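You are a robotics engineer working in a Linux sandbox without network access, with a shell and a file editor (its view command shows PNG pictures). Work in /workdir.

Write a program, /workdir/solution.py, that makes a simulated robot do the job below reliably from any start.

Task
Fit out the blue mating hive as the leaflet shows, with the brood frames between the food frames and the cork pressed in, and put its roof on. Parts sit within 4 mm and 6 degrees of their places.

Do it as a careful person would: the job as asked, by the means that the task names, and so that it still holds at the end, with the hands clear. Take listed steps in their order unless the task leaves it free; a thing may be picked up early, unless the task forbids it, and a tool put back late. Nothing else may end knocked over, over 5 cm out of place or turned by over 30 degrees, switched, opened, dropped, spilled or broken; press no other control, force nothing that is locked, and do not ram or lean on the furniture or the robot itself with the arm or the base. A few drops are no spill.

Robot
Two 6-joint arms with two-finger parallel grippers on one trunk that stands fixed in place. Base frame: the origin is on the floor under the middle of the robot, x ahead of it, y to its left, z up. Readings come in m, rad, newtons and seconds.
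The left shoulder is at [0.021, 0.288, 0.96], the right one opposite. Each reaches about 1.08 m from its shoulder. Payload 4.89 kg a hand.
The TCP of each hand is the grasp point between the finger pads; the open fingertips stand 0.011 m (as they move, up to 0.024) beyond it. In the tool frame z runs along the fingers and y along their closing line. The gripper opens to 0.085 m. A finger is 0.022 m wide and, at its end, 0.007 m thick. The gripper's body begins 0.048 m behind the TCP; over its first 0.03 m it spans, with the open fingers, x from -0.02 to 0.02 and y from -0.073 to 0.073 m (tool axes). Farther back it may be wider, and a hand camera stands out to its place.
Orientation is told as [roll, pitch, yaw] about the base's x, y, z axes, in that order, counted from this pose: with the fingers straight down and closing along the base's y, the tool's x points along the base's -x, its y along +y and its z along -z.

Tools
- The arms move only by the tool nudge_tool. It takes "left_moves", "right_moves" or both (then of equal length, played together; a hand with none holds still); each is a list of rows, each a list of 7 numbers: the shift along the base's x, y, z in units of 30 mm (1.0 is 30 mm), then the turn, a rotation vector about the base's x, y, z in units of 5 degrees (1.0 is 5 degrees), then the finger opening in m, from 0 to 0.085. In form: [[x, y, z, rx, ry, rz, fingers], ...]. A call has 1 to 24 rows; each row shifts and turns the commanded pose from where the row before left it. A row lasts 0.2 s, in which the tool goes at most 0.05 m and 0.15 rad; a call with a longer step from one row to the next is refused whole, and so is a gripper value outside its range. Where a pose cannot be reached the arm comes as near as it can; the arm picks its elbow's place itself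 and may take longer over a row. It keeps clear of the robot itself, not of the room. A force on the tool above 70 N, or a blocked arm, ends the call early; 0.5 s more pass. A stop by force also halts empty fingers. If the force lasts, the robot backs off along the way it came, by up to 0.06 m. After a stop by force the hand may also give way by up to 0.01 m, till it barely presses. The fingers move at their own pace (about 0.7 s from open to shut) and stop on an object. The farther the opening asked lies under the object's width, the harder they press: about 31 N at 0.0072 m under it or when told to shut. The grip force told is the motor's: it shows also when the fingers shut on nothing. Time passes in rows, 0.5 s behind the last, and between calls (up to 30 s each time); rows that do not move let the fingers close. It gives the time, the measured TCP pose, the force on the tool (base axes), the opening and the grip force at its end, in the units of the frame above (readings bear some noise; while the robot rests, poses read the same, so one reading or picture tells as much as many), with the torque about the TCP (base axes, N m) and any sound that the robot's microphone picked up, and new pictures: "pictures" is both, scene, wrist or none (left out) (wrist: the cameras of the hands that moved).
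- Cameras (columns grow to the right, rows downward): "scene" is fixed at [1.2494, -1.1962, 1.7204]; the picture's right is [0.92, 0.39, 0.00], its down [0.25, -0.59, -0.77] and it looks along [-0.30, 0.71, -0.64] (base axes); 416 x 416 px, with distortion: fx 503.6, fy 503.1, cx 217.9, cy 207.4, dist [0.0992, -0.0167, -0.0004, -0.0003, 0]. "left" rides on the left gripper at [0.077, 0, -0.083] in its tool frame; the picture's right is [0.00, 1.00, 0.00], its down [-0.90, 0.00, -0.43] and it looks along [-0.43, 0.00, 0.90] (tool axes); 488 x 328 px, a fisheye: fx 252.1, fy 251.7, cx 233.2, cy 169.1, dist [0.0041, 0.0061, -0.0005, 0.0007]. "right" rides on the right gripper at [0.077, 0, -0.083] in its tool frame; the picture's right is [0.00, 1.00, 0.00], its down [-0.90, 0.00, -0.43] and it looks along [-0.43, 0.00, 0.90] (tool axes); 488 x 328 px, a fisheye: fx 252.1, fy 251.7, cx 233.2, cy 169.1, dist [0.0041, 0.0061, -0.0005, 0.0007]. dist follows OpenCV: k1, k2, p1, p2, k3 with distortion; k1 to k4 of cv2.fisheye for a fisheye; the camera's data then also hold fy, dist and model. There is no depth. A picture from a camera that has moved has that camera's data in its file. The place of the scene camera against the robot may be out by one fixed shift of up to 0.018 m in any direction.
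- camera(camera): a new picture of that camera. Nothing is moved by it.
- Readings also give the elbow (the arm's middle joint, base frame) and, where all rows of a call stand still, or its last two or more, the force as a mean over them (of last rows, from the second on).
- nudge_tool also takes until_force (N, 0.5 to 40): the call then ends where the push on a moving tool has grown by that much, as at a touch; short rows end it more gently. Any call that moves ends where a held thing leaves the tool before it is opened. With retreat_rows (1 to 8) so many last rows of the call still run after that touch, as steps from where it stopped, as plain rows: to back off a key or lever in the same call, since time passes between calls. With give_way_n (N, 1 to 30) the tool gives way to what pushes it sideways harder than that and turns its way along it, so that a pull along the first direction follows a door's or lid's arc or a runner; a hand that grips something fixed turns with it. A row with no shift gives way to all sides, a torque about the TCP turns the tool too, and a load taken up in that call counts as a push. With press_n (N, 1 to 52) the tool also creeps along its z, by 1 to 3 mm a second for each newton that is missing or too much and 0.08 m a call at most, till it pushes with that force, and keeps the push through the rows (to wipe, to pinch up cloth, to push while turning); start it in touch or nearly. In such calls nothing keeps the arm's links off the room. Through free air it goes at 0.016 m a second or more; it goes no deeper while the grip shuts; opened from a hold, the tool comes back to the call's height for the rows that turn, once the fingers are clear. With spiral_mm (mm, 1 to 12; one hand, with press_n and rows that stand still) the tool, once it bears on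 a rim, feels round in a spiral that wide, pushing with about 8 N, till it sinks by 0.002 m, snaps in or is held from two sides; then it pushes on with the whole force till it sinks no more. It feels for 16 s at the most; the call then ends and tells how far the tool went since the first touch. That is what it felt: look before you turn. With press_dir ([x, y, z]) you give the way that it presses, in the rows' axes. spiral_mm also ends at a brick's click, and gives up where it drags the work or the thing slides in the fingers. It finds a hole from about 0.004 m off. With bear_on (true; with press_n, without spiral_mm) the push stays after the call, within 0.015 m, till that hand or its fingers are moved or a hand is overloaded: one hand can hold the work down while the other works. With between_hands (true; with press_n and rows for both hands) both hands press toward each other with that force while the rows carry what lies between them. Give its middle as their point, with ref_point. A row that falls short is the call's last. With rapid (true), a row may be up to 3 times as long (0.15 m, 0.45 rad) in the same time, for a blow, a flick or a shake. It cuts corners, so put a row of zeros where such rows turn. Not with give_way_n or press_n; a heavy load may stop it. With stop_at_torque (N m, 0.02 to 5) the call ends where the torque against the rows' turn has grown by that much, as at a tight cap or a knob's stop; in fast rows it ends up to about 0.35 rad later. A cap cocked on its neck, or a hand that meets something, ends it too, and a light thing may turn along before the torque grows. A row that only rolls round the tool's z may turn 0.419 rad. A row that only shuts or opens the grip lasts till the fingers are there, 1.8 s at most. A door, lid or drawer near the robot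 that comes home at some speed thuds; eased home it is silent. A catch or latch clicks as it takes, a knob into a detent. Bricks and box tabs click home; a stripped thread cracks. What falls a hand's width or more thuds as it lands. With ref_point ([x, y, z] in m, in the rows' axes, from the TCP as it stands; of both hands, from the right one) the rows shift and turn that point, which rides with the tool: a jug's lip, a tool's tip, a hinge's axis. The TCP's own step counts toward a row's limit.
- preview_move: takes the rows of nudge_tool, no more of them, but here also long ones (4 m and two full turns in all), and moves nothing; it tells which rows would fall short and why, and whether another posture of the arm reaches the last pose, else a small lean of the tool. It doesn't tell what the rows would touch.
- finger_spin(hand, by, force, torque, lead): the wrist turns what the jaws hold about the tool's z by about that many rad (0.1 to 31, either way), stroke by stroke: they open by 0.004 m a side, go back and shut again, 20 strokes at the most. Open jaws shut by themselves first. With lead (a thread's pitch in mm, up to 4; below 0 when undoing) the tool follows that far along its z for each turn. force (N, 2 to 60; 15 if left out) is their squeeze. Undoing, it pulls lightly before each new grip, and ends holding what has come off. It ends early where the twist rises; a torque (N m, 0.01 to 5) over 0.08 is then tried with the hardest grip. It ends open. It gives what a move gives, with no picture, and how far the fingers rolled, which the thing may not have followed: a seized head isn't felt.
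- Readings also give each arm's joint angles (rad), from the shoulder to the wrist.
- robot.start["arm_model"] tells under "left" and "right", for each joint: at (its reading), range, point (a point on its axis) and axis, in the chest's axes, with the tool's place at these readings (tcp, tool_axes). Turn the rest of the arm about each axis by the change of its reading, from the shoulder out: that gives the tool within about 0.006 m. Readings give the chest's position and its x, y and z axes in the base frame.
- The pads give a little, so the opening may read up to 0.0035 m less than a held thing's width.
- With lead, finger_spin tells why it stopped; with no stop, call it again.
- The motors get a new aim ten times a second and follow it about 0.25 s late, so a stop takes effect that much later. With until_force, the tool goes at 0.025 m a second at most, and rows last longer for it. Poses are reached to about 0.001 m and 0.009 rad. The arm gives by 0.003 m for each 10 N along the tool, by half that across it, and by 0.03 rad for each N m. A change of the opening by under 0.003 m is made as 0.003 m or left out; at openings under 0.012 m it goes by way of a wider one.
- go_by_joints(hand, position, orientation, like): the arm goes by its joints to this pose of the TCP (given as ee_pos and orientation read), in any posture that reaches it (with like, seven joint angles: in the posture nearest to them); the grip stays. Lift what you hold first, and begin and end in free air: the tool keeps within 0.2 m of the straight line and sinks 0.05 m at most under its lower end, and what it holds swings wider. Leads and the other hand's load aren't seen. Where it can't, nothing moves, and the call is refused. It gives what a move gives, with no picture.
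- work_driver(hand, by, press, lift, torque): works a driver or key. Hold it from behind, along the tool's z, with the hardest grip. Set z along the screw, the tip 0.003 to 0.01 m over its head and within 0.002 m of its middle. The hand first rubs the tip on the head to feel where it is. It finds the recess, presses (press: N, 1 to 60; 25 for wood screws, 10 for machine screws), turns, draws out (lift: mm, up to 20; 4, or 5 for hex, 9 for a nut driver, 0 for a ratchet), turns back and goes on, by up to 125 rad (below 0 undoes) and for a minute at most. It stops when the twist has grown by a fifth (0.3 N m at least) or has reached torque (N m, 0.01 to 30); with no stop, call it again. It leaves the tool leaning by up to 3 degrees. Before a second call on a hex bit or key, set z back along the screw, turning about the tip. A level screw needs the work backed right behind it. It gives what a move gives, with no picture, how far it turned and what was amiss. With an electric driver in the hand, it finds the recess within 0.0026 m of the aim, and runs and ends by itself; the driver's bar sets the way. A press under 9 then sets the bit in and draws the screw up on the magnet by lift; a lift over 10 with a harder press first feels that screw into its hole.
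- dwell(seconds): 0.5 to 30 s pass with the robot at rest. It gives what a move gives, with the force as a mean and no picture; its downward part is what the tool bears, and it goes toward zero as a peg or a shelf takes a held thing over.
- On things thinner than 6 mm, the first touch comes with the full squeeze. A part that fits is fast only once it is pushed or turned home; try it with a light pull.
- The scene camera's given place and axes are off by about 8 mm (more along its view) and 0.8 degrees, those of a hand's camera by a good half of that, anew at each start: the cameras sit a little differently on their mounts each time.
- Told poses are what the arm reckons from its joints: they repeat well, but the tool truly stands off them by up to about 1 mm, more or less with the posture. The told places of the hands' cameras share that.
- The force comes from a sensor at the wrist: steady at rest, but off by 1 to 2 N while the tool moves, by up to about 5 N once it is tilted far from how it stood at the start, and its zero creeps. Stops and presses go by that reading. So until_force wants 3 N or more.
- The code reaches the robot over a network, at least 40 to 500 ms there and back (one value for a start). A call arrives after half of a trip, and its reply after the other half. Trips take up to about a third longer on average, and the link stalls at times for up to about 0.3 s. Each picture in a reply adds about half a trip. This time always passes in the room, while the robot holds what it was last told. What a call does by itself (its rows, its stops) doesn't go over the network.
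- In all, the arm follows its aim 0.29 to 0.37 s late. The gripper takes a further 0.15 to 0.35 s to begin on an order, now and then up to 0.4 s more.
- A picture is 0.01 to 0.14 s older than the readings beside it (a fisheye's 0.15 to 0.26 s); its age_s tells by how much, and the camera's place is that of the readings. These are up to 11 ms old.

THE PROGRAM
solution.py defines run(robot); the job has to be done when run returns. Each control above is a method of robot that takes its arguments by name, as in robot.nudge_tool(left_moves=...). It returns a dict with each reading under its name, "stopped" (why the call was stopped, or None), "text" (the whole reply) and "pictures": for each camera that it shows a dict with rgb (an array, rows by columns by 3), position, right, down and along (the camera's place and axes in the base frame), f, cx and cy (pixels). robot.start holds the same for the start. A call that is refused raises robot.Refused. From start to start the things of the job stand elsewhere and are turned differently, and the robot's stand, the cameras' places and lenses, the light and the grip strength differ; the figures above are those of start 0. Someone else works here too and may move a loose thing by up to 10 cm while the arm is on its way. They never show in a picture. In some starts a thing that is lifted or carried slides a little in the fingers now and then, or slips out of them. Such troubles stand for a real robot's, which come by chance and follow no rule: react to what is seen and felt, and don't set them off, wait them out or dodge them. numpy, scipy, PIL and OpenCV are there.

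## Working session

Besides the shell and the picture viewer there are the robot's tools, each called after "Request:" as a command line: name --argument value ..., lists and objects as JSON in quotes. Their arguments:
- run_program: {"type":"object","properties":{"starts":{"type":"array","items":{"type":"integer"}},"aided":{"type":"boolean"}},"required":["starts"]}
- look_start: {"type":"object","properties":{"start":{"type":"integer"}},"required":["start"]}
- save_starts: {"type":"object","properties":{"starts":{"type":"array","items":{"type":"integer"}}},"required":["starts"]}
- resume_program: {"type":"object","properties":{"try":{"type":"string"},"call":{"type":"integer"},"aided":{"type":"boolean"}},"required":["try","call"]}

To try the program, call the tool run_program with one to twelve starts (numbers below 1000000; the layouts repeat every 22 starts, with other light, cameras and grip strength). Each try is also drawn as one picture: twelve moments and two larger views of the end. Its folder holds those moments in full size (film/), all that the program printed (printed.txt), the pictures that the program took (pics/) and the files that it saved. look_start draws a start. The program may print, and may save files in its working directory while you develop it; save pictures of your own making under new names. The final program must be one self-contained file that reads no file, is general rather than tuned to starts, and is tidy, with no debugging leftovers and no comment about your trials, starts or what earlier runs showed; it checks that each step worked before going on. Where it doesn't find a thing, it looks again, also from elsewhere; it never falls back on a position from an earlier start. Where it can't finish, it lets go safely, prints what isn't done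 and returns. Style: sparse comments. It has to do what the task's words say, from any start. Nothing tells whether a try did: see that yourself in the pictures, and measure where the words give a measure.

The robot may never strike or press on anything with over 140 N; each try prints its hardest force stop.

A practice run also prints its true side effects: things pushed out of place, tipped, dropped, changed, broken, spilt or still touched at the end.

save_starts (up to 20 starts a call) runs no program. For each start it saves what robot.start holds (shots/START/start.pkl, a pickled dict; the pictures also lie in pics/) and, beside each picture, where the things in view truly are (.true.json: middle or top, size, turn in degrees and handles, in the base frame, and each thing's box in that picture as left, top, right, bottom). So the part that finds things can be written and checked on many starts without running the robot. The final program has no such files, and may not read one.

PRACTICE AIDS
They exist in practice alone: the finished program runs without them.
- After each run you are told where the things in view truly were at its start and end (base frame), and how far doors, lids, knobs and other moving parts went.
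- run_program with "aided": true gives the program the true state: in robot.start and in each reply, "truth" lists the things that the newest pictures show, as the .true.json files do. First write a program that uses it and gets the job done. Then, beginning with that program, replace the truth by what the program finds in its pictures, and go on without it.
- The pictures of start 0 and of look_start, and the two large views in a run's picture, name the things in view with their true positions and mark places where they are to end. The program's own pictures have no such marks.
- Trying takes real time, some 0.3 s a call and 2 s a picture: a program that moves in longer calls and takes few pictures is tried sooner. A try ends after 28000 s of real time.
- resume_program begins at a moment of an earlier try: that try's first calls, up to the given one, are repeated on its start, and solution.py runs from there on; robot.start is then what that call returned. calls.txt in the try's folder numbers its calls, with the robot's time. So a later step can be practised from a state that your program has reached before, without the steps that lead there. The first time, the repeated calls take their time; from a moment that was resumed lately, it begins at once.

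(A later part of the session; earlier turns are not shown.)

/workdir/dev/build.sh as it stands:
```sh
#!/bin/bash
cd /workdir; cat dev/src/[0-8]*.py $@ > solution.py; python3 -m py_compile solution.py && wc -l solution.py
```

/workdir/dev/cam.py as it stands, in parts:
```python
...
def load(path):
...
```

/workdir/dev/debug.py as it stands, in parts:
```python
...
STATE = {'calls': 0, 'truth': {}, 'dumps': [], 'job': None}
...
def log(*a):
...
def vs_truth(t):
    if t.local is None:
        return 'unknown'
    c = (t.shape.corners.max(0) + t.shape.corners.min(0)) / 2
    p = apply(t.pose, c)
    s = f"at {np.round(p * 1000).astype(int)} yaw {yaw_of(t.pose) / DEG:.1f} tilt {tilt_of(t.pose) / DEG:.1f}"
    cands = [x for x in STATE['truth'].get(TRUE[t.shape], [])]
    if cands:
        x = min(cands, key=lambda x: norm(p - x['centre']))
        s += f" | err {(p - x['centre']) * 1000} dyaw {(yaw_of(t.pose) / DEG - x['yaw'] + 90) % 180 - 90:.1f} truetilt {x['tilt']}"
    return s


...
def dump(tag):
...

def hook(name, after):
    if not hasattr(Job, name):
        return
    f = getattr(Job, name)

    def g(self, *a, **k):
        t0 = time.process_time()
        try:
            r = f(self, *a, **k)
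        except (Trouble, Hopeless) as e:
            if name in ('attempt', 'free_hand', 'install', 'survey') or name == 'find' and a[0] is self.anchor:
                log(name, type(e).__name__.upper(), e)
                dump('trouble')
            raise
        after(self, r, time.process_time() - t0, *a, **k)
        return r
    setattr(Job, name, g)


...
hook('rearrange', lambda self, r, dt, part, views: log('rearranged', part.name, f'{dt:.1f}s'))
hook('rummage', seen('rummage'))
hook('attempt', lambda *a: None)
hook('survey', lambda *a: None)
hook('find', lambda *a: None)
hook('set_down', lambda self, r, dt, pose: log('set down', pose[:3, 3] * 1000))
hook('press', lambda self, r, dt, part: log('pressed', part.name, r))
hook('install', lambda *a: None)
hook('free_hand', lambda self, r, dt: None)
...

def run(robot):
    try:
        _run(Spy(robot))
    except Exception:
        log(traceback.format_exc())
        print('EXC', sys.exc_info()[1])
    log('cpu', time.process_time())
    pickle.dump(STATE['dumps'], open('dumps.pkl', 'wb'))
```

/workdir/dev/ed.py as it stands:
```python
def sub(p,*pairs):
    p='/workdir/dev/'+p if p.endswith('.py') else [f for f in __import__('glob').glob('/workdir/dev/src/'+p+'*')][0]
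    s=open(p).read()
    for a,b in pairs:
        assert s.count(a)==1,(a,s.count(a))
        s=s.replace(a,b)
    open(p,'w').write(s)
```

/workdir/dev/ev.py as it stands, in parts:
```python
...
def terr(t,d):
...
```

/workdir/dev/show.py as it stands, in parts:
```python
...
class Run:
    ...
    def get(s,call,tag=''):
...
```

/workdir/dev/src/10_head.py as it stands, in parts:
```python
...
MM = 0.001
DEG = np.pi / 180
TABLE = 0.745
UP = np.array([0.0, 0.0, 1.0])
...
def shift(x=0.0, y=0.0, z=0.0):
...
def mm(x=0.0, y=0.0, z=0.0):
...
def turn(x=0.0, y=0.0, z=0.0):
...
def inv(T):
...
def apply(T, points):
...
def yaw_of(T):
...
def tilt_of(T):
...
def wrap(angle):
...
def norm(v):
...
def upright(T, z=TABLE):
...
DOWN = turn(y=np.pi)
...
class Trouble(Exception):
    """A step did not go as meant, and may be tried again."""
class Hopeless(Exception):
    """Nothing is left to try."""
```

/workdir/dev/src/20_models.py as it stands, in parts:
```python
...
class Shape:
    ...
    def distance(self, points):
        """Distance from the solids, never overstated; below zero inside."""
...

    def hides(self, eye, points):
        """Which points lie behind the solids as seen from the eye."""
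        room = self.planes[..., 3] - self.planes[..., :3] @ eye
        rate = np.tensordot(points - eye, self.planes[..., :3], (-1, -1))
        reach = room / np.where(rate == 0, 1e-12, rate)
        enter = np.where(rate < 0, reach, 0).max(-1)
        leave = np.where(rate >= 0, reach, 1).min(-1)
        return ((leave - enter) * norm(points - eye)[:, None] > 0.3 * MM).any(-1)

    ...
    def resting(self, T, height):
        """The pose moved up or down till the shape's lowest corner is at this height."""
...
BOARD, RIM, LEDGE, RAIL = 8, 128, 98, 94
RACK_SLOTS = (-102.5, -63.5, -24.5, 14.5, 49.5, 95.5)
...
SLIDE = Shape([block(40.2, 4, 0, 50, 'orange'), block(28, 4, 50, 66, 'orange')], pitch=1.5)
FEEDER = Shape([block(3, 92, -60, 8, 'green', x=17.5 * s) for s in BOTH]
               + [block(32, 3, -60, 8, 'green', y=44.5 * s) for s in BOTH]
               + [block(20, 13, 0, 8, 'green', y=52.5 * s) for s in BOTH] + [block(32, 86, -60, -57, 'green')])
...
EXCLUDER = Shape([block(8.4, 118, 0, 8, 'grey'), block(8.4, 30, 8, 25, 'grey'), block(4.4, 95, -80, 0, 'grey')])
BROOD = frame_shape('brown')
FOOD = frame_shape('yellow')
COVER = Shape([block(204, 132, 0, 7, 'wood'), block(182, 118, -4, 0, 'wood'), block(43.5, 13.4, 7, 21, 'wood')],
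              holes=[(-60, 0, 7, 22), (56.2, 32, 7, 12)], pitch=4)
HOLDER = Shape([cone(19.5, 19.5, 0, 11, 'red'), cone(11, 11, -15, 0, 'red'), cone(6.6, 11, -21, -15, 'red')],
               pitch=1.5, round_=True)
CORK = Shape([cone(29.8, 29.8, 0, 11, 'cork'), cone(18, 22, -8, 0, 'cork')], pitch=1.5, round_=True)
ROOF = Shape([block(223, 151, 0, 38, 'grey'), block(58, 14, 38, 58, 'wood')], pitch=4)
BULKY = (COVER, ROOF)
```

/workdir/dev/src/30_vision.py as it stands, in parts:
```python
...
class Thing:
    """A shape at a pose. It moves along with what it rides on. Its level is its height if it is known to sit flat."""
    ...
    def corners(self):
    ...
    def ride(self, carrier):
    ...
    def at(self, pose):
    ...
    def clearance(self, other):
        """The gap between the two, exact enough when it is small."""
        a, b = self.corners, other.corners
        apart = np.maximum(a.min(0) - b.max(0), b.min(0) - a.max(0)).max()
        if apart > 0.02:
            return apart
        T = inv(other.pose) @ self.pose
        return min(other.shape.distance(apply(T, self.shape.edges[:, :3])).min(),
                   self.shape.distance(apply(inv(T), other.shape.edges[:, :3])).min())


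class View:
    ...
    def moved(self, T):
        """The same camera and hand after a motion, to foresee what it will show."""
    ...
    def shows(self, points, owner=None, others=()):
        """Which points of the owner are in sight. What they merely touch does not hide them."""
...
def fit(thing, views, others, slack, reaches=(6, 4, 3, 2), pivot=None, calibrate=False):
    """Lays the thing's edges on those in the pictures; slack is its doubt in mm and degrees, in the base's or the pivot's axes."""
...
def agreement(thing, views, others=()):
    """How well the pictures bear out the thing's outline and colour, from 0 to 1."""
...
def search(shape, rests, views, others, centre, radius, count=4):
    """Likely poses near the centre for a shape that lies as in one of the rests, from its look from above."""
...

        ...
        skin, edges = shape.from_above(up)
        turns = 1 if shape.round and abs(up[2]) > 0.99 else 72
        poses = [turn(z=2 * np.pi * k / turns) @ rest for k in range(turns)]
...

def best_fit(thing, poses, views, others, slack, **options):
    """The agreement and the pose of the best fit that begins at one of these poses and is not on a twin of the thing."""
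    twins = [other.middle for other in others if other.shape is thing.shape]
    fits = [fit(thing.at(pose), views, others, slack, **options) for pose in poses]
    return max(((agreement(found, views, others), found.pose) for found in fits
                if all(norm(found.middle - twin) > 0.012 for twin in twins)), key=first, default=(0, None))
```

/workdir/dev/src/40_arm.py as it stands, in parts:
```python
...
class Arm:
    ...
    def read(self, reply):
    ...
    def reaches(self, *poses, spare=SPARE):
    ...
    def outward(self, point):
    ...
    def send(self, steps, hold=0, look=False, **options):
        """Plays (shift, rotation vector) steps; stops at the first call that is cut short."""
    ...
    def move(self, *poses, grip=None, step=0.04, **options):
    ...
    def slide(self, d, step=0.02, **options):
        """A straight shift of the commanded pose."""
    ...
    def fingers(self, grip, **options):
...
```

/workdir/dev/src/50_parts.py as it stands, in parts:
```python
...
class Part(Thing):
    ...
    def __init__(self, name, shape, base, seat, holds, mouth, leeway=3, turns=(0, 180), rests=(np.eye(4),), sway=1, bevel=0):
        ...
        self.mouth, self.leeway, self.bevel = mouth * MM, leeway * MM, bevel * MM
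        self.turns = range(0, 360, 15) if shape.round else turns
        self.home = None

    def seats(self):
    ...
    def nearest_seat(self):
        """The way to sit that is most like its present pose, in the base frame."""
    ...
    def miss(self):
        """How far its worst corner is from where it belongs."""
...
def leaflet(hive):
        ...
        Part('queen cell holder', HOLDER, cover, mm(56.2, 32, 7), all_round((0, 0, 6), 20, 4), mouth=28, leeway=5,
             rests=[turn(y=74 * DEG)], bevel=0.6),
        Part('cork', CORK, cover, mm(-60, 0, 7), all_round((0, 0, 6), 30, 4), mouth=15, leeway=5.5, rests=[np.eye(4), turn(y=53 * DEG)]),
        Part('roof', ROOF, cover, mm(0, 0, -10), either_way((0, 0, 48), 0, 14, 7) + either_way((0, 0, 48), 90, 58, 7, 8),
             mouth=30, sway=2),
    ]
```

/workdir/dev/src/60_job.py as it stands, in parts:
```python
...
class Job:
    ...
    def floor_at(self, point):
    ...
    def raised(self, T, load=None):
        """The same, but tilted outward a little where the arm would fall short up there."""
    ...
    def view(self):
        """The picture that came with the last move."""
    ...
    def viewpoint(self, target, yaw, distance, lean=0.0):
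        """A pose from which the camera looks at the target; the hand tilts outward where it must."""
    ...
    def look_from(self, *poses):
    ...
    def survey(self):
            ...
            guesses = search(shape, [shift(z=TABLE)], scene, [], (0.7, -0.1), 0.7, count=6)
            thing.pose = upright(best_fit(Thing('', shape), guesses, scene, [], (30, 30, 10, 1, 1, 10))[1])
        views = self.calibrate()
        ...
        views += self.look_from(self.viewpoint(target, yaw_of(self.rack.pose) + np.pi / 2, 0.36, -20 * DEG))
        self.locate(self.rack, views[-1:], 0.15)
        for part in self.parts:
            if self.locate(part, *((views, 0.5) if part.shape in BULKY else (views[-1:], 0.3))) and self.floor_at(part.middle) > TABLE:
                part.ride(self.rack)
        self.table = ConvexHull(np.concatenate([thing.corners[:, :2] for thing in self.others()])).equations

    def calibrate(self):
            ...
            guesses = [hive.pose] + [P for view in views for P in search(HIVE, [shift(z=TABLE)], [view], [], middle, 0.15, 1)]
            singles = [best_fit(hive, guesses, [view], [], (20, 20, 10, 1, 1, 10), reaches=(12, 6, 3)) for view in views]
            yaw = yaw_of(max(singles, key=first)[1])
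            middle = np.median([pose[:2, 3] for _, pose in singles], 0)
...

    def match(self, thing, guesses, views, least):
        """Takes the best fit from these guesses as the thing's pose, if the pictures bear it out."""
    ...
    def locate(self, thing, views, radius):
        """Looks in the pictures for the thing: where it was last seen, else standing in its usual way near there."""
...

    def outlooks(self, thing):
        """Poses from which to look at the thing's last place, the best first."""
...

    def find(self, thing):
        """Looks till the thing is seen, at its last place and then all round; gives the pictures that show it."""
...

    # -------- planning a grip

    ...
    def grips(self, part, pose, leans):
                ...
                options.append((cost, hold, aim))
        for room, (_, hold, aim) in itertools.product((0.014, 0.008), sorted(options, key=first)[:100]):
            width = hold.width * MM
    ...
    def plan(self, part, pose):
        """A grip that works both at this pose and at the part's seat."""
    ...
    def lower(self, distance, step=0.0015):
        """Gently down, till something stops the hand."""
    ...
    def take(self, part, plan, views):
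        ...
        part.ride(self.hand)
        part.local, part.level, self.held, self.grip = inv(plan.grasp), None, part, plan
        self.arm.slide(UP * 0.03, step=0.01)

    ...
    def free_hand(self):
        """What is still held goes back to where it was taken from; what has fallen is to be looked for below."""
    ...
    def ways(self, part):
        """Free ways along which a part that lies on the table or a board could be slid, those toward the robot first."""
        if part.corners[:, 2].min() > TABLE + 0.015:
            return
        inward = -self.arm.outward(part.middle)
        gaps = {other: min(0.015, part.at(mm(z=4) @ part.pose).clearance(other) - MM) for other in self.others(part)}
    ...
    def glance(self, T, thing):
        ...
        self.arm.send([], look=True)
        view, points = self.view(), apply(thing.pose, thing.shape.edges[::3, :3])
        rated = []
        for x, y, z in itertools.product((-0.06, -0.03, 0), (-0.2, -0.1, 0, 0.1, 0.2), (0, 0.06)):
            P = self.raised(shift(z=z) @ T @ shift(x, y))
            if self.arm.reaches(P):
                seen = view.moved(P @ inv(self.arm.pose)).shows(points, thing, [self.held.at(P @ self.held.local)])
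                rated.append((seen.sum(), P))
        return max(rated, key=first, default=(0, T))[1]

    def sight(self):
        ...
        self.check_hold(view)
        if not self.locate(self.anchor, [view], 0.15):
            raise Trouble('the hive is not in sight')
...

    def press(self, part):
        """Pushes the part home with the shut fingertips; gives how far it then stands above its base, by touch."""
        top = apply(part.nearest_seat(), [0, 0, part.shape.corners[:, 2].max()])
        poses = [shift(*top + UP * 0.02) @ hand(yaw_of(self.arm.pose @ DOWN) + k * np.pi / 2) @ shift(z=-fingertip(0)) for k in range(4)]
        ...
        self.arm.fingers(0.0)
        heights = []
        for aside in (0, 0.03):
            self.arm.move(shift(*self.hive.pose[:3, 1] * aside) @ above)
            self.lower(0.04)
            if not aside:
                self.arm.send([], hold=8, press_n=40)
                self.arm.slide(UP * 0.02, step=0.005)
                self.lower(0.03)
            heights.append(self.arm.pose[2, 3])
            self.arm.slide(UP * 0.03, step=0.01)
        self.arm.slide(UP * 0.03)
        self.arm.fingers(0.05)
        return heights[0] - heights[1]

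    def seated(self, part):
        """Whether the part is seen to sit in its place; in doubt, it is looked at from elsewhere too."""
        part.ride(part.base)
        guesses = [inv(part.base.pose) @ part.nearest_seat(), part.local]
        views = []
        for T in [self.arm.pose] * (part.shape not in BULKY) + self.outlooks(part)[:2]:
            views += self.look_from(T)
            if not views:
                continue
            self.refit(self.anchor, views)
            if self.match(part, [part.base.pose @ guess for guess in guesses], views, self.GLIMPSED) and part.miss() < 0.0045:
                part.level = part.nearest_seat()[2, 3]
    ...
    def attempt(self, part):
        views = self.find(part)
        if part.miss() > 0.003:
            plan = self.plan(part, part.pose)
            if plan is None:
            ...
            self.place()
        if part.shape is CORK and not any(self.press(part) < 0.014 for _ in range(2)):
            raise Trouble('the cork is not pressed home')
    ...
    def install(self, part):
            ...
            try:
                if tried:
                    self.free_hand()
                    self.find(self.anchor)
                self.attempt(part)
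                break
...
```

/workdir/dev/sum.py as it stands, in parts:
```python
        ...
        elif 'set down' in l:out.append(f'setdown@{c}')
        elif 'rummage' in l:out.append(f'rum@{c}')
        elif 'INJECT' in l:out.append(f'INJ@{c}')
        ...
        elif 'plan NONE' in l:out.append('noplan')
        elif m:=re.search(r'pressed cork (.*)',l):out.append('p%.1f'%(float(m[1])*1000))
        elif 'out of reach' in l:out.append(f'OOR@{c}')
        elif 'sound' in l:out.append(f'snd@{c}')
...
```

```bash
cd /workdir; cp -r dev/src dev/old/src_021; python3 - <<'E'
import sys,re;sys.path.insert(0,'/workdir/dev')
from ed import sub
sub('20',("""    def hides(self, eye, points):
        \"\"\"Which points lie behind""","""    def gap(self, points):
        \"\"\"The least distance of the points, if it is under 0.02.\"\"\"
        near = ((points > self.corners.min(0) - 0.02) & (points < self.corners.max(0) + 0.02)).all(1)
        return self.distance(points[near]).min(initial=0.02)

    def hides(self, eye, points):
        \"\"\"Which points lie behind"""))
sub('30',("""        return min(other.shape.distance(apply(T, self.shape.edges[:, :3])).min(),
                   self.shape.distance(apply(inv(T), other.shape.edges[:, :3])).min())""",
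"""        return min(other.shape.gap(apply(T, self.shape.edges[:, :3])), self.shape.gap(apply(inv(T), other.shape.edges[:, :3])))"""),
("""        turns = 1 if shape.round and abs(up[2]) > 0.99 else 72""","""        turns = 72 if not shape.round else 1 if abs(up[2]) > 0.99 else 24"""),
("""def best_fit(thing, poses, views, others, slack, **options):
    \"\"\"The agreement and the pose of the best fit that begins at one of these poses and is not on a twin of the thing.\"\"\"
    twins = [other.middle for other in others if other.shape is thing.shape]
    fits = [fit(thing.at(pose), views, others, slack, **options) for pose in poses]
    return max(((agreement(found, views, others), found.pose) for found in fits
                if all(norm(found.middle - twin) > 0.012 for twin in twins)), key=first, default=(0, None))""",
"""def rated_fits(thing, poses, views, others, slack, **options):
    \"\"\"The agreement and the pose of each fit that begins at one of these poses and is not on a twin of the thing.\"\"\"
    twins = [other.middle for other in others if other.shape is thing.shape]
    fits = [fit(thing.at(pose), views, others, slack, **options) for pose in poses]
    return [(agreement(found, views, others), found.pose) for found in fits
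            if all(norm(found.middle - twin) > 0.012 for twin in twins)]


def best(rated):
    return max(rated, key=first, default=(0, None))"""))
s=open('dev/src/60_job.py').read()
a=s.index("    def match(self");b=s.index("    def outlooks(self")
s=s[:a]+'''    def fits(self, thing, guesses, views):
        if thing.level is None:
            sway = 10 if thing.tumbled else thing.sway
            slack = (8, 8, max(1.5 if thing.shape.round else 3, sway / 2), sway, sway, 6)
        else:
            slack = (1.5, 1.5, 0.5, 0.15, 0.15, 0.7) if thing.carrier else (8, 8, 1, 0.15, 0.15, 6)
        return rated_fits(thing, guesses, views, self.others(thing), slack)

    def match(self, thing, guesses, views, least):
        """Takes the best fit from these guesses as the thing's pose, if the pictures bear it out."""
        score, pose = best(self.fits(thing, guesses, views))
        if score > least:
            thing.pose = pose
        return score if score > least else 0

    def refit(self, thing, views, least=GLIMPSED):
        """Brings a pose up to date where the thing has hardly moved; tells how surely it is still there."""
        return self.match(thing, [thing.pose if thing.level is None else upright(thing.pose, thing.level)], views, least)

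    def follow(self, thing, views):
        """The same for a thing that stands flat and may have been shifted."""
        score = self.refit(thing, views)
        if score > self.FOUND:
            return score
        guesses = search(thing.shape, [shift(z=thing.level)], views, [], thing.middle, 0.15, 3)
        if thing is not self.rack:
            guesses = [P @ turn(z=np.pi * (abs(wrap(yaw_of(P) - yaw_of(thing.pose))) > np.pi / 2)) for P in guesses]
        return self.match(thing, guesses, views, max(score * (1 if thing is self.rack else 1.5), 1.3 * self.GLIMPSED)) or score

    def usual_poses(self, part, views, centre, radius, rests):
        """Where the part may stand in the rack, or lie flat in one of these ways."""
        if part.shape in (FEEDER, EXCLUDER, BROOD, FOOD):
            return [self.rack.pose @ mm(x, 54.5, RAIL) for x in RACK_SLOTS]
        if part.shape is SLIDE:
            return [self.rack.pose @ mm(-21.5, -85, BOARD)]
        poses = search(part.shape, [part.shape.resting(rest, TABLE + 0.005) for rest in rests], views, self.others(part), centre, radius, 3)
        return [part.shape.resting(P, self.floor_at(P[:3, 3])) if part.shape.round else P for P in poses]

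    def rummage(self, part, views, centre, radius):
        """Rated poses, the best first, for a part that may lie any way up, on the table or on top of something."""
        shape, others = part.shape, self.others(part)
        part.tumbled = False
        usual = self.usual_poses(part, views, centre, radius, part.rests) + [part.base.pose @ seat for seat in part.seats()[:1]]
        rated = [(1.1 * score, pose, False) for score, pose in self.fits(part, usual, views)]
        tips = [turn(y=tilt * DEG) @ turn(z=side * DEG) for tilt in range(0, 181, 30)
                for side in range(0, 1 if shape.round or tilt % 180 == 0 else 180, 30)]
        guesses = [] if part.local is None else [part.pose]
        for height in (4, 50, 100, 130):
            rests = [shape.resting(tip, TABLE + height * MM) for tip in tips]
            guesses += search(shape, rests, views, others, centre, radius, 2)[:24 if height < 10 else 8]
        guesses += [P @ turn(z=np.pi) for P in guesses if shape is COVER]
        for score, pose in rated_fits(part, guesses, views, others, (15, 15, 15, 20, 20, 20), reaches=(10, 7, 5, 4, 3, 2),
                                      pivot=shift(*shape.middle)):
            rated.append((score, pose @ turn(z=np.pi * (shape is SLIDE and pose[2, 1] > 0.5)), True))
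        return sorted((r for r in rated if norm((apply(r[1], shape.middle) - centre)[:2]) < 1.5 * radius), key=first, reverse=True)

'''+s[b:]
a=s.index("    def find(self");b=s.index("    # -------- planning a grip")
s=s[:a]+'''    def leads(self, part):
        """Poses that the part seems to have, from pictures of its last place and then of the table all round."""
        rounds = [] if part.local is None else [(part.middle, 0.2, self.outlooks(part))]
        for thing in (self.rack, self.hive):
            sides = [thing.pose @ turn(z=k * np.pi / 2) for k in range(4)]
            rounds.append((thing.middle, 0.35, [self.viewpoint(apply(P, [-0.13, 0, 0]), yaw_of(P), 0.35, -15 * DEG) for P in sides]))
        places = []
        for centre, radius, poses in rounds:
            views = self.look_from(*poses)
            self.follow(self.rack, views) if centre is self.rack.middle else None
            fresh = (pose for score, pose, _ in self.rummage(part, views, centre, radius) if score > self.GLIMPSED
                     and all(norm(apply(pose, part.shape.middle) - place) > 0.03 for place in places))
            for pose in itertools.islice(fresh, 2):
                places.append(apply(pose, part.shape.middle))
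                yield pose

    def find(self, part):
        """Looks till the part is seen; if it is not where it was, then from all sides. Gives the pictures that show it."""
        views = [] if part.local is None else self.look_from(*self.outlooks(part)[:1])
        if views and self.refit(part, views, self.FOUND):
            return views
        found = [(0, None, None, None)]
        for part.pose in self.leads(part):
            views = self.look_from(*self.outlooks(part))
            found += [(*rated, views) for rated in self.rummage(part, views, part.middle, 0.03)]
            if best(found)[0] > self.FOUND:
                break
        score, pose, tumbled, views = best(found)
        if score < self.GLIMPSED:
            raise Hopeless(f'the {part.name} was not found')
        part.pose, part.tumbled = pose, tumbled
        return views

'''+s[b:]
open('dev/src/60_job.py','w').write(s)
sub('60',
("upright(best_fit(Thing('', shape), guesses, scene, [], (30, 30, 10, 1, 1, 10))[1])","upright(best(rated_fits(Thing('', shape), guesses, scene, [], (30, 30, 10, 1, 1, 10)))[1])"),
("""        self.locate(self.rack, views[-1:], 0.15)
        for part in self.parts:
            if self.locate(part, *((views, 0.5) if part.shape in BULKY else (views[-1:], 0.3))) and self.floor_at(part.middle) > TABLE:
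                part.ride(self.rack)
""","""        self.follow(self.rack, views[-1:])
        for part in self.parts:
            seen, near, radius = (views, self.hive, 0.5) if part.shape in BULKY else (views[-1:], self.rack, 0.3)
            rests = part.rests if part.shape is HOLDER else [np.eye(4)]
            self.match(part, self.usual_poses(part, seen, near.middle, radius, rests), seen, self.FOUND)
"""),
("best_fit(hive, guesses, [view], [], (20, 20, 10, 1, 1, 10), reaches=(12, 6, 3))","best(rated_fits(hive, guesses, [view], [], (20, 20, 10, 1, 1, 10), reaches=(12, 6, 3)))"),
("yaw_of(max(singles, key=first)[1])","yaw_of(best(singles)[1])"),
("            self.follow(self.rack, views) if centre is self.rack.middle else None\n","            if views:\n                self.follow(self.rack, views)\n"),
("sorted(options, key=first)[:100])","sorted(options, key=first))"),
("        if part.corners[:, 2].min() > TABLE + 0.015:\n            return\n","        if part.shape.round or part.corners[:, 2].min() > TABLE + 0.015 or np.ptp(part.corners[:, 2]) > 0.063:\n            return\n"),
("Free ways along which a part that lies on the table","Free ways along which a part that lies flat on the table"),
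("""        view, points = self.view(), apply(thing.pose, thing.shape.edges[::3, :3])
        rated = []
        for x, y, z in itertools.product((-0.06, -0.03, 0), (-0.2, -0.1, 0, 0.1, 0.2), (0, 0.06)):
            P = self.raised(shift(z=z) @ T @ shift(x, y))
            if self.arm.reaches(P):
                seen = view.moved(P @ inv(self.arm.pose)).shows(points, thing, [self.held.at(P @ self.held.local)])
                rated.append((seen.sum(), P))
        return max(rated, key=first, default=(0, T))[1]
""","""        view, edges, outward = self.view(), thing.shape.edges[::3], self.arm.outward(T[:3, 3])
        rated = [(0, T)]
        for back, aside, rise in itertools.product((0, 0.06, 0.12, 0.18), (-0.18, -0.09, 0, 0.09, 0.18), (0, 0.06, 0.12)):
            P = self.raised(shift(*np.cross(UP, outward) * aside - outward * back + UP * rise) @ T)
            if self.arm.reaches(P):
                seen = view.moved(P @ inv(self.arm.pose)).shows(apply(thing.pose, edges[:, :3]), thing, [self.held.at(P @ self.held.local)])
                rated.append((abs(edges[seen, 3:5]).sum(0).prod(), P))
        return best(rated)[1]
"""),
("if not self.locate(self.anchor, [view], 0.15):","if not self.follow(self.anchor, [view]):"),
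("part.miss() < 0.0045:","part.miss() < max(0.0045, part.leeway):"),
("""                    self.free_hand()
                    self.find(self.anchor)
""","""                    self.free_hand()
                    self.follow(self.anchor, self.look_from(*self.outlooks(self.anchor)[:2]))
"""),
("        part.local, part.level, self.held, self.grip = inv(plan.grasp), None, part, plan\n","        part.local, part.level, part.tumbled, self.held, self.grip = inv(plan.grasp), None, False, part, plan\n"),
("""        heights = []
        for aside in (0, 0.03):
            self.arm.move(shift(*self.hive.pose[:3, 1] * aside) @ above)
            self.lower(0.04)
            if not aside:
                self.arm.send([], hold=8, press_n=40)
                self.arm.slide(UP * 0.02, step=0.005)
                self.lower(0.03)
            heights.append(self.arm.pose[2, 3])
            self.arm.slide(UP * 0.03, step=0.01)
        self.arm.slide(UP * 0.03)
        self.arm.fingers(0.05)
        return heights[0] - heights[1]
""","""        floor = self.touch(shift(*self.hive.pose[:3, 1] * 0.03) @ above)
        height = self.touch(above) - floor
        for _ in range(2 * int(height < 0.019)):
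            self.arm.send([], hold=8, press_n=40)
            height = self.touch(above) - floor
            if height < 0.014:
                break
        self.arm.slide(UP * 0.06)
        self.arm.fingers(0.05)
        return height < 0.014
"""),
("""    def press(self, part):
        \"\"\"Pushes the part home with the shut fingertips; gives how far it then stands above its base, by touch.\"\"\"
""","""    def touch(self, T):
        \"\"\"The height at which the fingertips meet something under this pose.\"\"\"
        self.arm.move(shift(z=T[2, 3] - self.arm.pose[2, 3]) @ self.arm.pose, T, step=0.01)
        self.lower(0.04)
        return self.arm.pose[2, 3]

    def press(self, part):
        \"\"\"Pushes the part home with the shut fingertips, unless it stands cocked; tells by touch whether it is home.\"\"\"
"""),
("if part.shape is CORK and not any(self.press(part) < 0.014 for _ in range(2)):","if part.shape is CORK and not self.press(part):"),
("        if part.miss() > 0.003:\n","        if part.miss() > max(0.003, part.leeway):\n"),
)
sub('50',("        self.home = None\n","        self.home, self.tumbled = None, False\n"),
("rests=[turn(y=74 * DEG)]","rests=[np.eye(4), turn(y=74 * DEG)]"),
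("mouth=30, sway=2)","mouth=30, leeway=8, sway=2)"))
E
grep -n "locate\|best_fit" dev/src/*.py dev/debug.py
```

```text
dev/debug.py:61:_best_fit = best_fit
dev/debug.py:64:def best_fit(*a, **k):
dev/debug.py:65:    r = _best_fit(*a, **k)
```

```bash
cd /workdir; python3 - <<'E'
import sys,re;sys.path.insert(0,'/workdir/dev')
from ed import sub
sub('60',
("""            self.match(part, self.usual_poses(part, seen, near.middle, radius, rests), seen, self.FOUND)
""","""            if self.match(part, self.usual_poses(part, seen, near.middle, radius, rests), seen, self.FOUND):
                part.ride(self.rack if self.floor_at(part.middle) > TABLE else None)
"""),
("max(score * (1 if thing is self.rack else 1.5), 1.3 * self.GLIMPSED)) or score","max(score * (1 if thing is self.rack else 1.5), self.GLIMPSED)) or score"),
("""        rounds = [] if part.local is None else [(part.middle, 0.2, self.outlooks(part))]
        for thing in (self.rack, self.hive):
            sides = [thing.pose @ turn(z=k * np.pi / 2) for k in range(4)]
            rounds.append((thing.middle, 0.35, [self.viewpoint(apply(P, [-0.13, 0, 0]), yaw_of(P), 0.35, -15 * DEG) for P in sides]))
        places = []
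        for centre, radius, poses in rounds:
            views = self.look_from(*poses)
            if views:
                self.follow(self.rack, views)
            fresh = (pose for score, pose, _ in self.rummage(part, views, centre, radius) if score > self.GLIMPSED
""","""        places = []
        for near in [part] * (part.local is not None) + [self.rack, self.hive]:
            sides = [near.pose @ turn(z=k * np.pi / 2) for k in range(4)]
            views = self.look_from(*self.outlooks(part) if near is part else
                                   (self.viewpoint(apply(P, [-0.13, 0, 0]), yaw_of(P), 0.35, -15 * DEG) for P in sides))
            if near is self.rack:
                self.follow(near, views)
            rated = self.rummage(part, views, near.middle, 0.2 if near is part else 0.35)
            fresh = (pose for score, pose, _ in rated if score > self.GLIMPSED
"""),
("""        score = self.refit(thing, views)
        if score > self.FOUND:
""","""        score = self.refit(thing, views)
        if score > self.FOUND or not views:
"""),
("""        shape, others = part.shape, self.others(part)
        part.tumbled = False
""","""        if not views:
            return []
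        shape, others, part.tumbled = part.shape, self.others(part), False
"""),
("""        for _ in range(2 * int(height < 0.019)):
            self.arm.send([], hold=8, press_n=40)
            height = self.touch(above) - floor
            if height < 0.014:
                break
        self.arm.slide(UP * 0.06)
        self.arm.fingers(0.05)
        return height < 0.014
""","""        for _ in range(2 * int(0.009 < height < 0.0185)):
            self.arm.send([], hold=8, press_n=40)
            height = self.touch(above) - floor
            if height < 0.014:
                break
        self.arm.slide(UP * 0.06)
        self.arm.fingers(0.05)
        return 0.009 < height < 0.014
"""),
("""        part.ride(part.base)
        guesses = [inv(part.base.pose) @ part.nearest_seat(), part.local]
""","""        guesses = [inv(part.base.pose) @ part.nearest_seat(), part.local]
"""),
(""" and part.miss() < max(0.0045, part.leeway):
                part.level = part.nearest_seat()[2, 3]
                part.pose = upright(part.pose, part.level)
                return True""",""" and part.miss() < part.tolerance:
                return True"""),
("part.miss() > max(0.003, part.leeway):","part.miss() > 0.7 * part.tolerance:"),
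("""        if part.shape is CORK and not self.press(part):
            raise Trouble('the cork is not pressed home')
        if not self.seated(part):
            raise Trouble(f'the {part.name} does not sit right')
""","""        part.ride(part.base)
        if not (self.press(part) if part.shape is CORK else self.seated(part)):
            raise Trouble(f'the {part.name} does not sit right')
        part.level = part.nearest_seat()[2, 3]
        part.pose = upright(part.pose, part.level)
"""),
("""                if tried:
                    self.free_hand()
""","""                if tried or part.shape is ROOF:
                    self.free_hand()
"""),
)
sub('50',("        self.turns = range","        self.tolerance = max(4.5, leeway) * MM\n        self.turns = range"))
s=open('dev/debug.py').read()
def sb(a,b):
    global s
    assert s.count(a)==1,a
    s=s.replace(a,b)
a=s.index("_best_fit = best_fit");b=s.index("def hook(name")
s=s[:a]+'''_rated_fits = rated_fits


def rated_fits(*a, **k):
    r = _rated_fits(*a, **k)
    STATE['score'] = best(r)[0]
    return r


INJECT = {}
SKIP = False
_send, _place = Arm.send, Job.place


def place(self):
    name = self.held.name
    if name not in STATE.setdefault('carried', []) and STATE['rng'].random() < max([p for k, p in INJECT.items() if k in name], default=0):
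        STATE['armed'] = True
    STATE['carried'].append(name)
    _place(self)


def send(self, steps, **k):
    if STATE.get('armed') and len(steps) > 4:
        STATE['armed'] = False
        n = int(STATE['rng'].integers(1, len(steps)))
        grip = self.grip
        _send(self, steps[:max(n - 3, 0)])
        self.grip = self.gap + 0.012
        try:
            _send(self, steps[max(n - 3, 0):n + 1], hold=2)
        except Trouble:
            pass
        self.grip = grip
        log('INJECT', n, len(steps), self.pose[:3, 3] * 1000)
        raise Trouble('it slipped out of the fingers')
    _send(self, steps, **k)


Arm.send, Job.place = send, place


'''+s[b:]
sb("hook('rummage', seen('rummage'))","""hook('rummage', lambda self, r, dt, part, views, c, radius: (log(f'  rummage {part.name} r{radius} n{len(views)} {dt:.0f}s', *[f'\\n[{STATE["calls"]}]     {s:.2f} {t} ' + vs_truth(part.at(P)) for s, P, t in r[:2]]), dump('rummage ' + part.name)))""")
sb("hook('find', lambda *a: None)","hook('find', lambda self, r, dt, part: len(r) > 1 and (log('found', part.name, part.tumbled, vs_truth(part)), dump('found ' + part.name)))")
sb("hook('press', lambda self, r, dt, part: log('pressed', part.name, r))","hook('press', lambda self, r, dt, part: log('pressed', part.name, r))\nhook('touch', lambda self, r, dt, T: log('touch', round(r * 1000, 1)))")
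sb("def run(robot):\n    try:\n","""_install = Job.install


def install(self, part):
    try:
        _install(self, part)
    except Hopeless as e:
        if not SKIP:
            raise
        print('SKIPPED', e)
        try:
            self.free_hand()
        except Trouble:
            pass


Job.install = install


def run(robot):
    STATE['rng'] = np.random.default_rng(int(np.asarray(robot.start['pictures']['scene']['rgb']).sum()) + SEED)
    try:
""")
sb("SKIP = False\n","SKIP = False\nSEED = 0\n")
sb("    if t.local is None:\n        return 'unknown'","    if t.local is None:\n        return 'unknown'")
open('dev/debug.py','w').write(s)
s=open('dev/sum.py').read()
sb("""        elif m:=re.search(r'pressed cork (.*)',l):out.append('p%.1f'%(float(m[1])*1000))\n""","""        elif m:=re.search(r'pressed cork (.*)',l):out.append('p'+m[1][0])\n""")
sb("elif 'rummage' in l:out.append(f'rum@{c}')","elif m:=re.search(r'\\] found .*err \\[(.*?)\\].*truetilt (\\d+)',l):out.append(f'found@{c}(e%.0f,t{m[2]})'%max(abs(float(x)) for x in m[1].split()))")
open('dev/sum.py','w').write(s)
E
dev/build.sh dev/debug.py; cat > dev/t12.py <<'E'
exec(open('/workdir/dev/ev.py').read())
import time
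class Fake:
    def __init__(s,n):s.start=pickle.load(open(f'/workdir/shots/{n}/start.pkl','rb'))
def job_at(r,d):
    job=Job(Fake(0))
    for t in (job.hive,job.rack,*job.parts):
        if t.name in d['poses']:t.pose=d['poses'][t.name]
    job.table=ConvexHull(np.concatenate([t.corners[:,:2] for t in job.others()])).equations
    return job
def part(job,k):return next(p for p in job.parts if k in p.name)
if __name__=='__main__':
    r=Run('021_start1');d=r.get(241);job=job_at(r,d);c=part(job,'cork')
    t=time.time();pl=job.plan(c,c.pose);print(pl and tilt_of(pl.grasp@DOWN)/DEG,time.time()-t)
    V=[r.view(r.get(k)) for k in (293,294,295,296)];d=r.get(295);job=job_at(r,d);c=part(job,'cork')
    for rad in (0.03,0.2):
        t=time.time();R=job.rummage(c,V,c.middle,rad);print(time.time()-t)
        for s,P,tum in R[:4]:print('%.2f'%s,tum,terr(c.at(P),d)[0]*1000,tilt_of(P)/DEG)
E
python3 dev/t12.py; python3 dev/plans.py all 0 5 14
```

```text
1518 solution.py
9.999999999999975 1.7924020290374756
8.939533472061157
0.27 True [ -0.1  -1.8   4.1] 124.89961426925852
0.23 True [ -0.2   2.0  -1.5] 28.607316015794503
0.23 True [ -0.0   2.1  -1.5] 28.232956940731555
0.23 True [ -0.1   2.1  -1.5] 28.240770202794586
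24.149702548980713
0.41 True [219.8 -205.4 -82.9] 71.95406264423252
0.30 True [-176.6  15.9 -85.8] 1.6537677185386332
0.29 True [-174.8  16.6 -77.8] 144.7506899304187
0.28 True [204.5 -198.9 -69.3] 105.1422548819715
0 slid:w28/l2 feed:w3/l0 lid:w26/l0 excl:w30/l0 fram:w30/l0 fram:w30/l0 fram:w30/l0 fram:w30/l0 cove:w14/l5(r0.93) hold:w20/l0 cork:w30/l0 roof:w58/l50(r1.04)
5 slid:w28/l0 feed:w3/l0 lid:w12/l0 excl:w30/l0 fram:w30/l0 fram:w30/l0 fram:w30/l0 fram:w30/l0 cove:w14/l0(r0.91) hold:w20/l0 cork:w30/l0 roof:w14/l35(r1.04)
14 slid:w28/l0 feed:w3/l0 lid:w26/l0 excl:w30/l0 fram:w30/l0 fram:w30/l0 fram:w30/l0 fram:w30/l0 cove:w14/l10(r0.95) hold:w20/l0 cork:w30/l0 roof:NONE(r1.05)
```

```bash
cd /workdir; python3 - <<'E'
import sys,re;sys.path.insert(0,'/workdir/dev')
from ed import sub
sub('60',
("""        return sorted((r for r in rated if norm((apply(r[1], shape.middle) - centre)[:2]) < 1.5 * radius), key=first, reverse=True)
""","""        return sorted((r for r in rated if norm((apply(r[1], shape.middle) - centre)[:2]) < 1.5 * radius
                       and self.borne(part.at(r[1]), others)), key=first, reverse=True)
"""),
("""    def rummage(self""","""    @staticmethod
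    def borne(thing, others):
        \"\"\"Whether the table, a board or another thing is there to bear it.\"\"\"
        height = thing.corners[:, 2].min() - TABLE
        return height > -0.005 and (height < 0.013 or any(thing.clearance(other) < 0.004 for other in others))

    def rummage(self"""))
E
cat > dev/inj.sh <<'E'
#!/bin/bash
# inj.sh "{'slide':1}" seed
cd /workdir; sed "s/^INJECT = {}/INJECT = $1/; s/^SKIP = False/SKIP = True/; s/^SEED = 0/SEED = ${2:-0}/" dev/debug.py > /tmp/dbg.py; dev/build.sh /tmp/dbg.py
E
chmod +x dev/inj.sh; dev/inj.sh "{'slide': .4, 'feeder': .3, 'excluder': .3, 'frame': .2, 'cover': .4, 'holder': .5, 'cork': .6, 'roof': .4}" 1
```

```text
1525 solution.py
```

Request:
run_program --starts '[2,3,6,8,9,18]' --aided true

```text
start 2: the program ran to its end; ended at 4454 s after 804 calls; force stops 0; side effects: hv cork on the floor; picture: runs/022_start2/film.png
truly, at the start (base frame, m): hive body middle [0.84, -0.268, 0.809], turned -164.0 degrees; frame feeder middle [0.686, -0.113, 0.813], turned -45.0 degrees; queen excluder middle [0.653, -0.08, 0.811], turned -45.0 degrees; food frame middle [0.546, 0.027, 0.814], turned -45.0 degrees; brood frame middle [0.601, -0.028, 0.814], turned -45.0 degrees; brood frame middle [0.629, -0.056, 0.814], turned -45.0 degrees; food frame middle [0.573, -0.001, 0.814], turned -45.0 degrees; feeder lid middle [0.546, -0.236, 0.764], turned 110.0 degrees; entrance slide middle [0.504, -0.129, 0.786], turned -45.0 degrees; inner cover middle [0.921, -0.577, 0.765], turned 115.0 degrees; queen cell holder middle [0.624, -0.172, 0.769], turned -56.0 degrees; hive roof middle [1.079, -0.476, 0.782], turned -49.0 degrees; vent cork middle [0.474, -0.049, 0.762], turned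 -45.0 degrees; frame rack middle [0.58, -0.085, 0.795], turned -45.0 degrees
truly, at the end (base frame, m): hive body middle [0.845, -0.273, 0.809], turned -166.0 degrees; frame feeder middle [0.916, -0.268, 0.817], turned -166.0 degrees; queen excluder middle [0.89, -0.275, 0.815], turned -166.0 degrees; food frame middle [0.778, -0.302, 0.818], turned -166.0 degrees; brood frame middle [0.96, -0.175, 0.792], turned -91.0 degrees; brood frame middle [0.839, -0.288, 0.818], turned -166.0 degrees; food frame middle [0.868, -0.28, 0.818], turned -166.0 degrees; feeder lid middle [0.916, -0.268, 0.856], turned -166.0 degrees; entrance slide middle [0.665, -0.132, 0.755], turned 34.0 degrees; inner cover middle [0.849, -0.286, 0.881], turned -166.0 degrees; queen cell holder middle [0.803, -0.33, 0.875], turned 142.0 degrees; hive roof middle [0.849, -0.285, 0.892], turned -166.0 degrees; vent cork middle [0.068, -1.841, 0.009], turned 140.0 degrees; frame rack middle [0.58, -0.085, 0.795], turned -45.0 degrees
SKIPPED no grip reaches the entrance slide
SKIPPED no grip reaches the second brood frame
SKIPPED the cork is no longer where it was

start 3: the program ran to its end; ended at 1107 s after 313 calls; force stops 0; side effects: none; picture: runs/022_start3/film.png
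truly, at the start (base frame, m): hive body middle [0.862, -0.239, 0.809], turned 157.0 degrees; frame feeder middle [0.704, -0.073, 0.813], turned -44.0 degrees; queen excluder middle [0.671, -0.041, 0.811], turned -44.0 degrees; food frame middle [0.561, 0.064, 0.814], turned -44.0 degrees; brood frame middle [0.617, 0.01, 0.814], turned -44.0 degrees; brood frame middle [0.646, -0.017, 0.814], turned -44.0 degrees; food frame middle [0.589, 0.037, 0.814], turned -44.0 degrees; feeder lid middle [0.542, -0.16, 0.764], turned -33.0 degrees; entrance slide middle [0.523, -0.093, 0.786], turned -44.0 degrees; inner cover middle [0.957, -0.573, 0.765], turned -38.0 degrees; queen cell holder middle [0.54, -0.06, 0.769], turned -168.0 degrees; hive roof middle [1.11, -0.457, 0.782], turned -49.0 degrees; vent cork middle [0.491, -0.014, 0.762], turned -44.0 degrees; frame rack middle [0.597, -0.047, 0.795], turned -44.0 degrees
truly, at the end (base frame, m): hive body middle [0.862, -0.24, 0.809], turned 157.0 degrees; frame feeder middle [0.921, -0.279, 0.817], turned 157.0 degrees; queen excluder middle [0.897, -0.268, 0.815], turned 156.0 degrees; food frame middle [0.563, 0.041, 0.763], turned 30.0 degrees; brood frame middle [0.819, -0.236, 0.818], turned 157.0 degrees; brood frame middle [0.848, -0.248, 0.818], turned 157.0 degrees; food frame middle [0.877, -0.26, 0.818], turned 157.0 degrees; feeder lid middle [0.921, -0.278, 0.856], turned 157.0 degrees; entrance slide middle [0.884, -0.188, 0.788], turned 157.0 degrees; inner cover middle [0.857, -0.251, 0.881], turned 157.0 degrees; queen cell holder middle [0.793, -0.257, 0.875], turned 18.0 degrees; hive roof middle [0.858, -0.251, 0.893], turned -23.0 degrees; vent cork middle [0.827, -0.192, 0.888], turned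 -124.0 degrees; frame rack middle [0.598, -0.046, 0.795], turned -44.0 degrees
SKIPPED no grip reaches the second food frame
SKIPPED no grip reaches the cork

start 6: the program ran to its end; ended at 2388 s after 439 calls; force stops 0; side effects: hv cover on the floor; picture: runs/022_start6/film.png
truly, at the start (base frame, m): hive body middle [0.795, -0.306, 0.809], turned 117.0 degrees; frame feeder middle [0.686, -0.113, 0.813], turned -45.0 degrees; queen excluder middle [0.653, -0.08, 0.811], turned -45.0 degrees; food frame middle [0.546, 0.027, 0.814], turned -45.0 degrees; brood frame middle [0.601, -0.028, 0.814], turned -45.0 degrees; brood frame middle [0.629, -0.056, 0.814], turned -45.0 degrees; food frame middle [0.573, -0.001, 0.814], turned -45.0 degrees; feeder lid middle [0.521, -0.236, 0.762], turned 163.0 degrees; entrance slide middle [0.504, -0.129, 0.786], turned -45.0 degrees; inner cover middle [0.941, -0.561, 0.765], turned -46.0 degrees; queen cell holder middle [0.485, -0.157, 0.769], turned -121.0 degrees; hive roof middle [1.091, -0.444, 0.782], turned -36.0 degrees; vent cork middle [0.474, -0.049, 0.762], turned -45.0 degrees; frame rack middle [0.58, -0.085, 0.795], turned -45.0 degrees
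truly, at the end (base frame, m): hive body middle [0.795, -0.306, 0.809], turned 117.0 degrees; frame feeder middle [0.814, -0.374, 0.817], turned 117.0 degrees; queen excluder middle [0.814, -0.099, 0.752], turned -18.0 degrees; food frame middle [0.751, -0.248, 0.818], turned 116.0 degrees; brood frame middle [0.765, -0.276, 0.818], turned 117.0 degrees; brood frame middle [0.779, -0.303, 0.818], turned 117.0 degrees; food frame middle [0.569, -0.096, 0.802], turned 52.0 degrees; feeder lid middle [0.814, -0.374, 0.856], turned 116.0 degrees; entrance slide middle [0.845, -0.281, 0.788], turned 118.0 degrees; inner cover middle [0.629, -0.6, 0.012], turned -24.0 degrees; queen cell holder middle [0.471, -0.21, 0.753], turned 137.0 degrees; hive roof middle [1.091, -0.444, 0.782], turned -36.0 degrees; vent cork middle [0.491, -0.052, 0.762], turned -36.0 degrees; frame rack middle [0.599, -0.072, 0.795], turned -37.0 degrees
SKIPPED no grip reaches the queen excluder
SKIPPED no grip reaches the first food frame
SKIPPED the inner cover was not found
SKIPPED no grip reaches the queen cell holder
SKIPPED no grip reaches the cork
SKIPPED no grip reaches the roof

start 8: the program ran to its end; ended at 2437 s after 508 calls; force stops 0; side effects: hv roof on the floor; picture: runs/022_start8/film.png
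truly, at the start (base frame, m): hive body middle [0.815, -0.343, 0.809], turned -47.0 degrees; frame feeder middle [0.721, -0.148, 0.813], turned -45.0 degrees; queen excluder middle [0.689, -0.116, 0.811], turned -45.0 degrees; food frame middle [0.581, -0.008, 0.814], turned -45.0 degrees; brood frame middle [0.636, -0.064, 0.814], turned -45.0 degrees; brood frame middle [0.664, -0.091, 0.814], turned -45.0 degrees; food frame middle [0.609, -0.036, 0.814], turned -45.0 degrees; feeder lid middle [0.646, -0.246, 0.764], turned -112.0 degrees; entrance slide middle [0.54, -0.165, 0.786], turned -45.0 degrees; inner cover middle [0.995, -0.628, 0.765], turned -49.0 degrees; queen cell holder middle [0.545, -0.253, 0.761], turned -107.0 degrees; hive roof middle [1.079, -0.423, 0.78], turned 42.0 degrees; vent cork middle [0.509, -0.085, 0.762], turned -45.0 degrees; frame rack middle [0.615, -0.12, 0.795], turned -45.0 degrees
truly, at the end (base frame, m): hive body middle [0.815, -0.342, 0.809], turned -48.0 degrees; frame feeder middle [0.777, -0.282, 0.817], turned -47.0 degrees; queen excluder middle [0.796, -0.301, 0.815], turned -48.0 degrees; food frame middle [0.873, -0.387, 0.818], turned -48.0 degrees; brood frame middle [0.852, -0.364, 0.818], turned -47.0 degrees; brood frame middle [0.832, -0.342, 0.818], turned -48.0 degrees; food frame middle [0.811, -0.318, 0.818], turned -48.0 degrees; feeder lid middle [0.778, -0.281, 0.856], turned -47.0 degrees; entrance slide middle [0.765, -0.388, 0.786], turned -47.0 degrees; inner cover middle [0.825, -0.332, 0.881], turned -48.0 degrees; queen cell holder middle [0.887, -0.353, 0.875], turned -148.0 degrees; hive roof middle [0.628, -0.689, 0.03], turned 82.0 degrees; vent cork middle [0.786, -0.29, 0.888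], turned 48.0 degrees; frame rack middle [0.615, -0.12, 0.795], turned -45.0 degrees
SKIPPED no grip reaches the entrance slide
SKIPPED no grip reaches the cork
SKIPPED no grip reaches the roof

start 9: the program ran to its end; ended at 2027 s after 439 calls; force stops 0; side effects: none; picture: runs/022_start9/film.png
truly, at the start (base frame, m): hive body middle [0.801, -0.268, 0.809], turned -84.0 degrees; frame feeder middle [0.721, -0.078, 0.813], turned -45.0 degrees; queen excluder middle [0.689, -0.045, 0.811], turned -45.0 degrees; food frame middle [0.581, 0.062, 0.814], turned -45.0 degrees; brood frame middle [0.636, 0.007, 0.814], turned -45.0 degrees; brood frame middle [0.664, -0.02, 0.814], turned -45.0 degrees; food frame middle [0.609, 0.035, 0.814], turned -45.0 degrees; feeder lid middle [0.59, -0.183, 0.764], turned -173.0 degrees; entrance slide middle [0.54, -0.094, 0.786], turned -45.0 degrees; inner cover middle [0.968, -0.546, 0.765], turned -47.0 degrees; queen cell holder middle [0.66, -0.141, 0.769], turned -55.0 degrees; hive roof middle [1.103, -0.371, 0.781], turned 136.0 degrees; vent cork middle [0.509, -0.014, 0.762], turned -45.0 degrees; frame rack middle [0.615, -0.049, 0.795], turned -45.0 degrees
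truly, at the end (base frame, m): hive body middle [0.804, -0.267, 0.809], turned -85.0 degrees; frame feeder middle [0.811, -0.196, 0.817], turned -85.0 degrees; queen excluder middle [0.689, -0.045, 0.811], turned -45.0 degrees; food frame middle [0.823, -0.337, 0.818], turned -85.0 degrees; brood frame middle [0.82, -0.307, 0.818], turned -85.0 degrees; brood frame middle [0.818, -0.277, 0.818], turned -85.0 degrees; food frame middle [0.816, -0.245, 0.818], turned -85.0 degrees; feeder lid middle [0.811, -0.196, 0.856], turned 95.0 degrees; entrance slide middle [0.702, -0.275, 0.753], turned -116.0 degrees; inner cover middle [0.818, -0.265, 0.881], turned -85.0 degrees; queen cell holder middle [0.623, -0.108, 0.769], turned 160.0 degrees; hive roof middle [0.817, -0.266, 0.892], turned 95.0 degrees; vent cork middle [0.813, -0.206, 0.882], turned -128.0 degrees; frame rack middle [0.615, -0.049, 0.795], turned -45.0 degrees
SKIPPED the entrance slide was not gripped
SKIPPED no grip reaches the queen excluder
SKIPPED no grip reaches the queen cell holder

start 18: the program ran to its end; ended at 2251 s after 445 calls; force stops 2, the hardest at 70 N; side effects: hv cover was dropped, not set down; hv roof was dropped, not set down; hv feeder was dropped, not set down; hv honey1 was dropped, not set down; picture: runs/022_start18/film.png
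truly, at the start (base frame, m): hive body middle [0.803, -0.426, 0.809], turned -26.0 degrees; frame feeder middle [0.721, -0.219, 0.813], turned -45.0 degrees; queen excluder middle [0.689, -0.187, 0.811], turned -45.0 degrees; food frame middle [0.581, -0.079, 0.814], turned -45.0 degrees; brood frame middle [0.636, -0.134, 0.814], turned -45.0 degrees; brood frame middle [0.664, -0.162, 0.814], turned -45.0 degrees; food frame middle [0.609, -0.107, 0.814], turned -45.0 degrees; feeder lid middle [0.6, -0.334, 0.764], turned 117.0 degrees; entrance slide middle [0.54, -0.235, 0.786], turned -45.0 degrees; inner cover middle [0.967, -0.671, 0.765], turned -41.0 degrees; queen cell holder middle [0.66, -0.025, 0.761], turned 102.0 degrees; hive roof middle [1.075, -0.546, 0.782], turned -41.0 degrees; vent cork middle [0.509, -0.136, 0.762], turned 150.0 degrees; frame rack middle [0.615, -0.191, 0.795], turned -45.0 degrees
truly, at the end (base frame, m): hive body middle [0.803, -0.426, 0.809], turned -26.0 degrees; frame feeder middle [0.881, -0.29, 0.764], turned -47.0 degrees; queen excluder middle [0.769, -0.396, 0.815], turned -26.0 degrees; food frame middle [0.874, -0.445, 0.818], turned -26.0 degrees; brood frame middle [0.845, -0.431, 0.818], turned -26.0 degrees; brood frame middle [0.681, -0.156, 0.853], turned -46.0 degrees; food frame middle [0.753, -0.235, 0.762], turned -35.0 degrees; feeder lid middle [0.612, -0.332, 0.764], turned 113.0 degrees; entrance slide middle [0.66, -0.381, 0.766], turned -43.0 degrees; inner cover middle [0.807, -0.415, 0.881], turned -26.0 degrees; queen cell holder middle [0.871, -0.411, 0.875], turned 44.0 degrees; hive roof middle [0.849, -0.212, 0.835], turned 23.0 degrees; vent cork middle [0.569, -0.21, 0.768],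 turned -107.0 degrees; frame rack middle [0.634, -0.194, 0.795], turned -44.0 degrees
SKIPPED no grip reaches the entrance slide
SKIPPED no grip reaches the feeder
SKIPPED no grip reaches the feeder lid
SKIPPED no grip reaches the first brood frame
SKIPPED no grip reaches the first food frame
SKIPPED no grip reaches the cork
SKIPPED no grip reaches the roof
```

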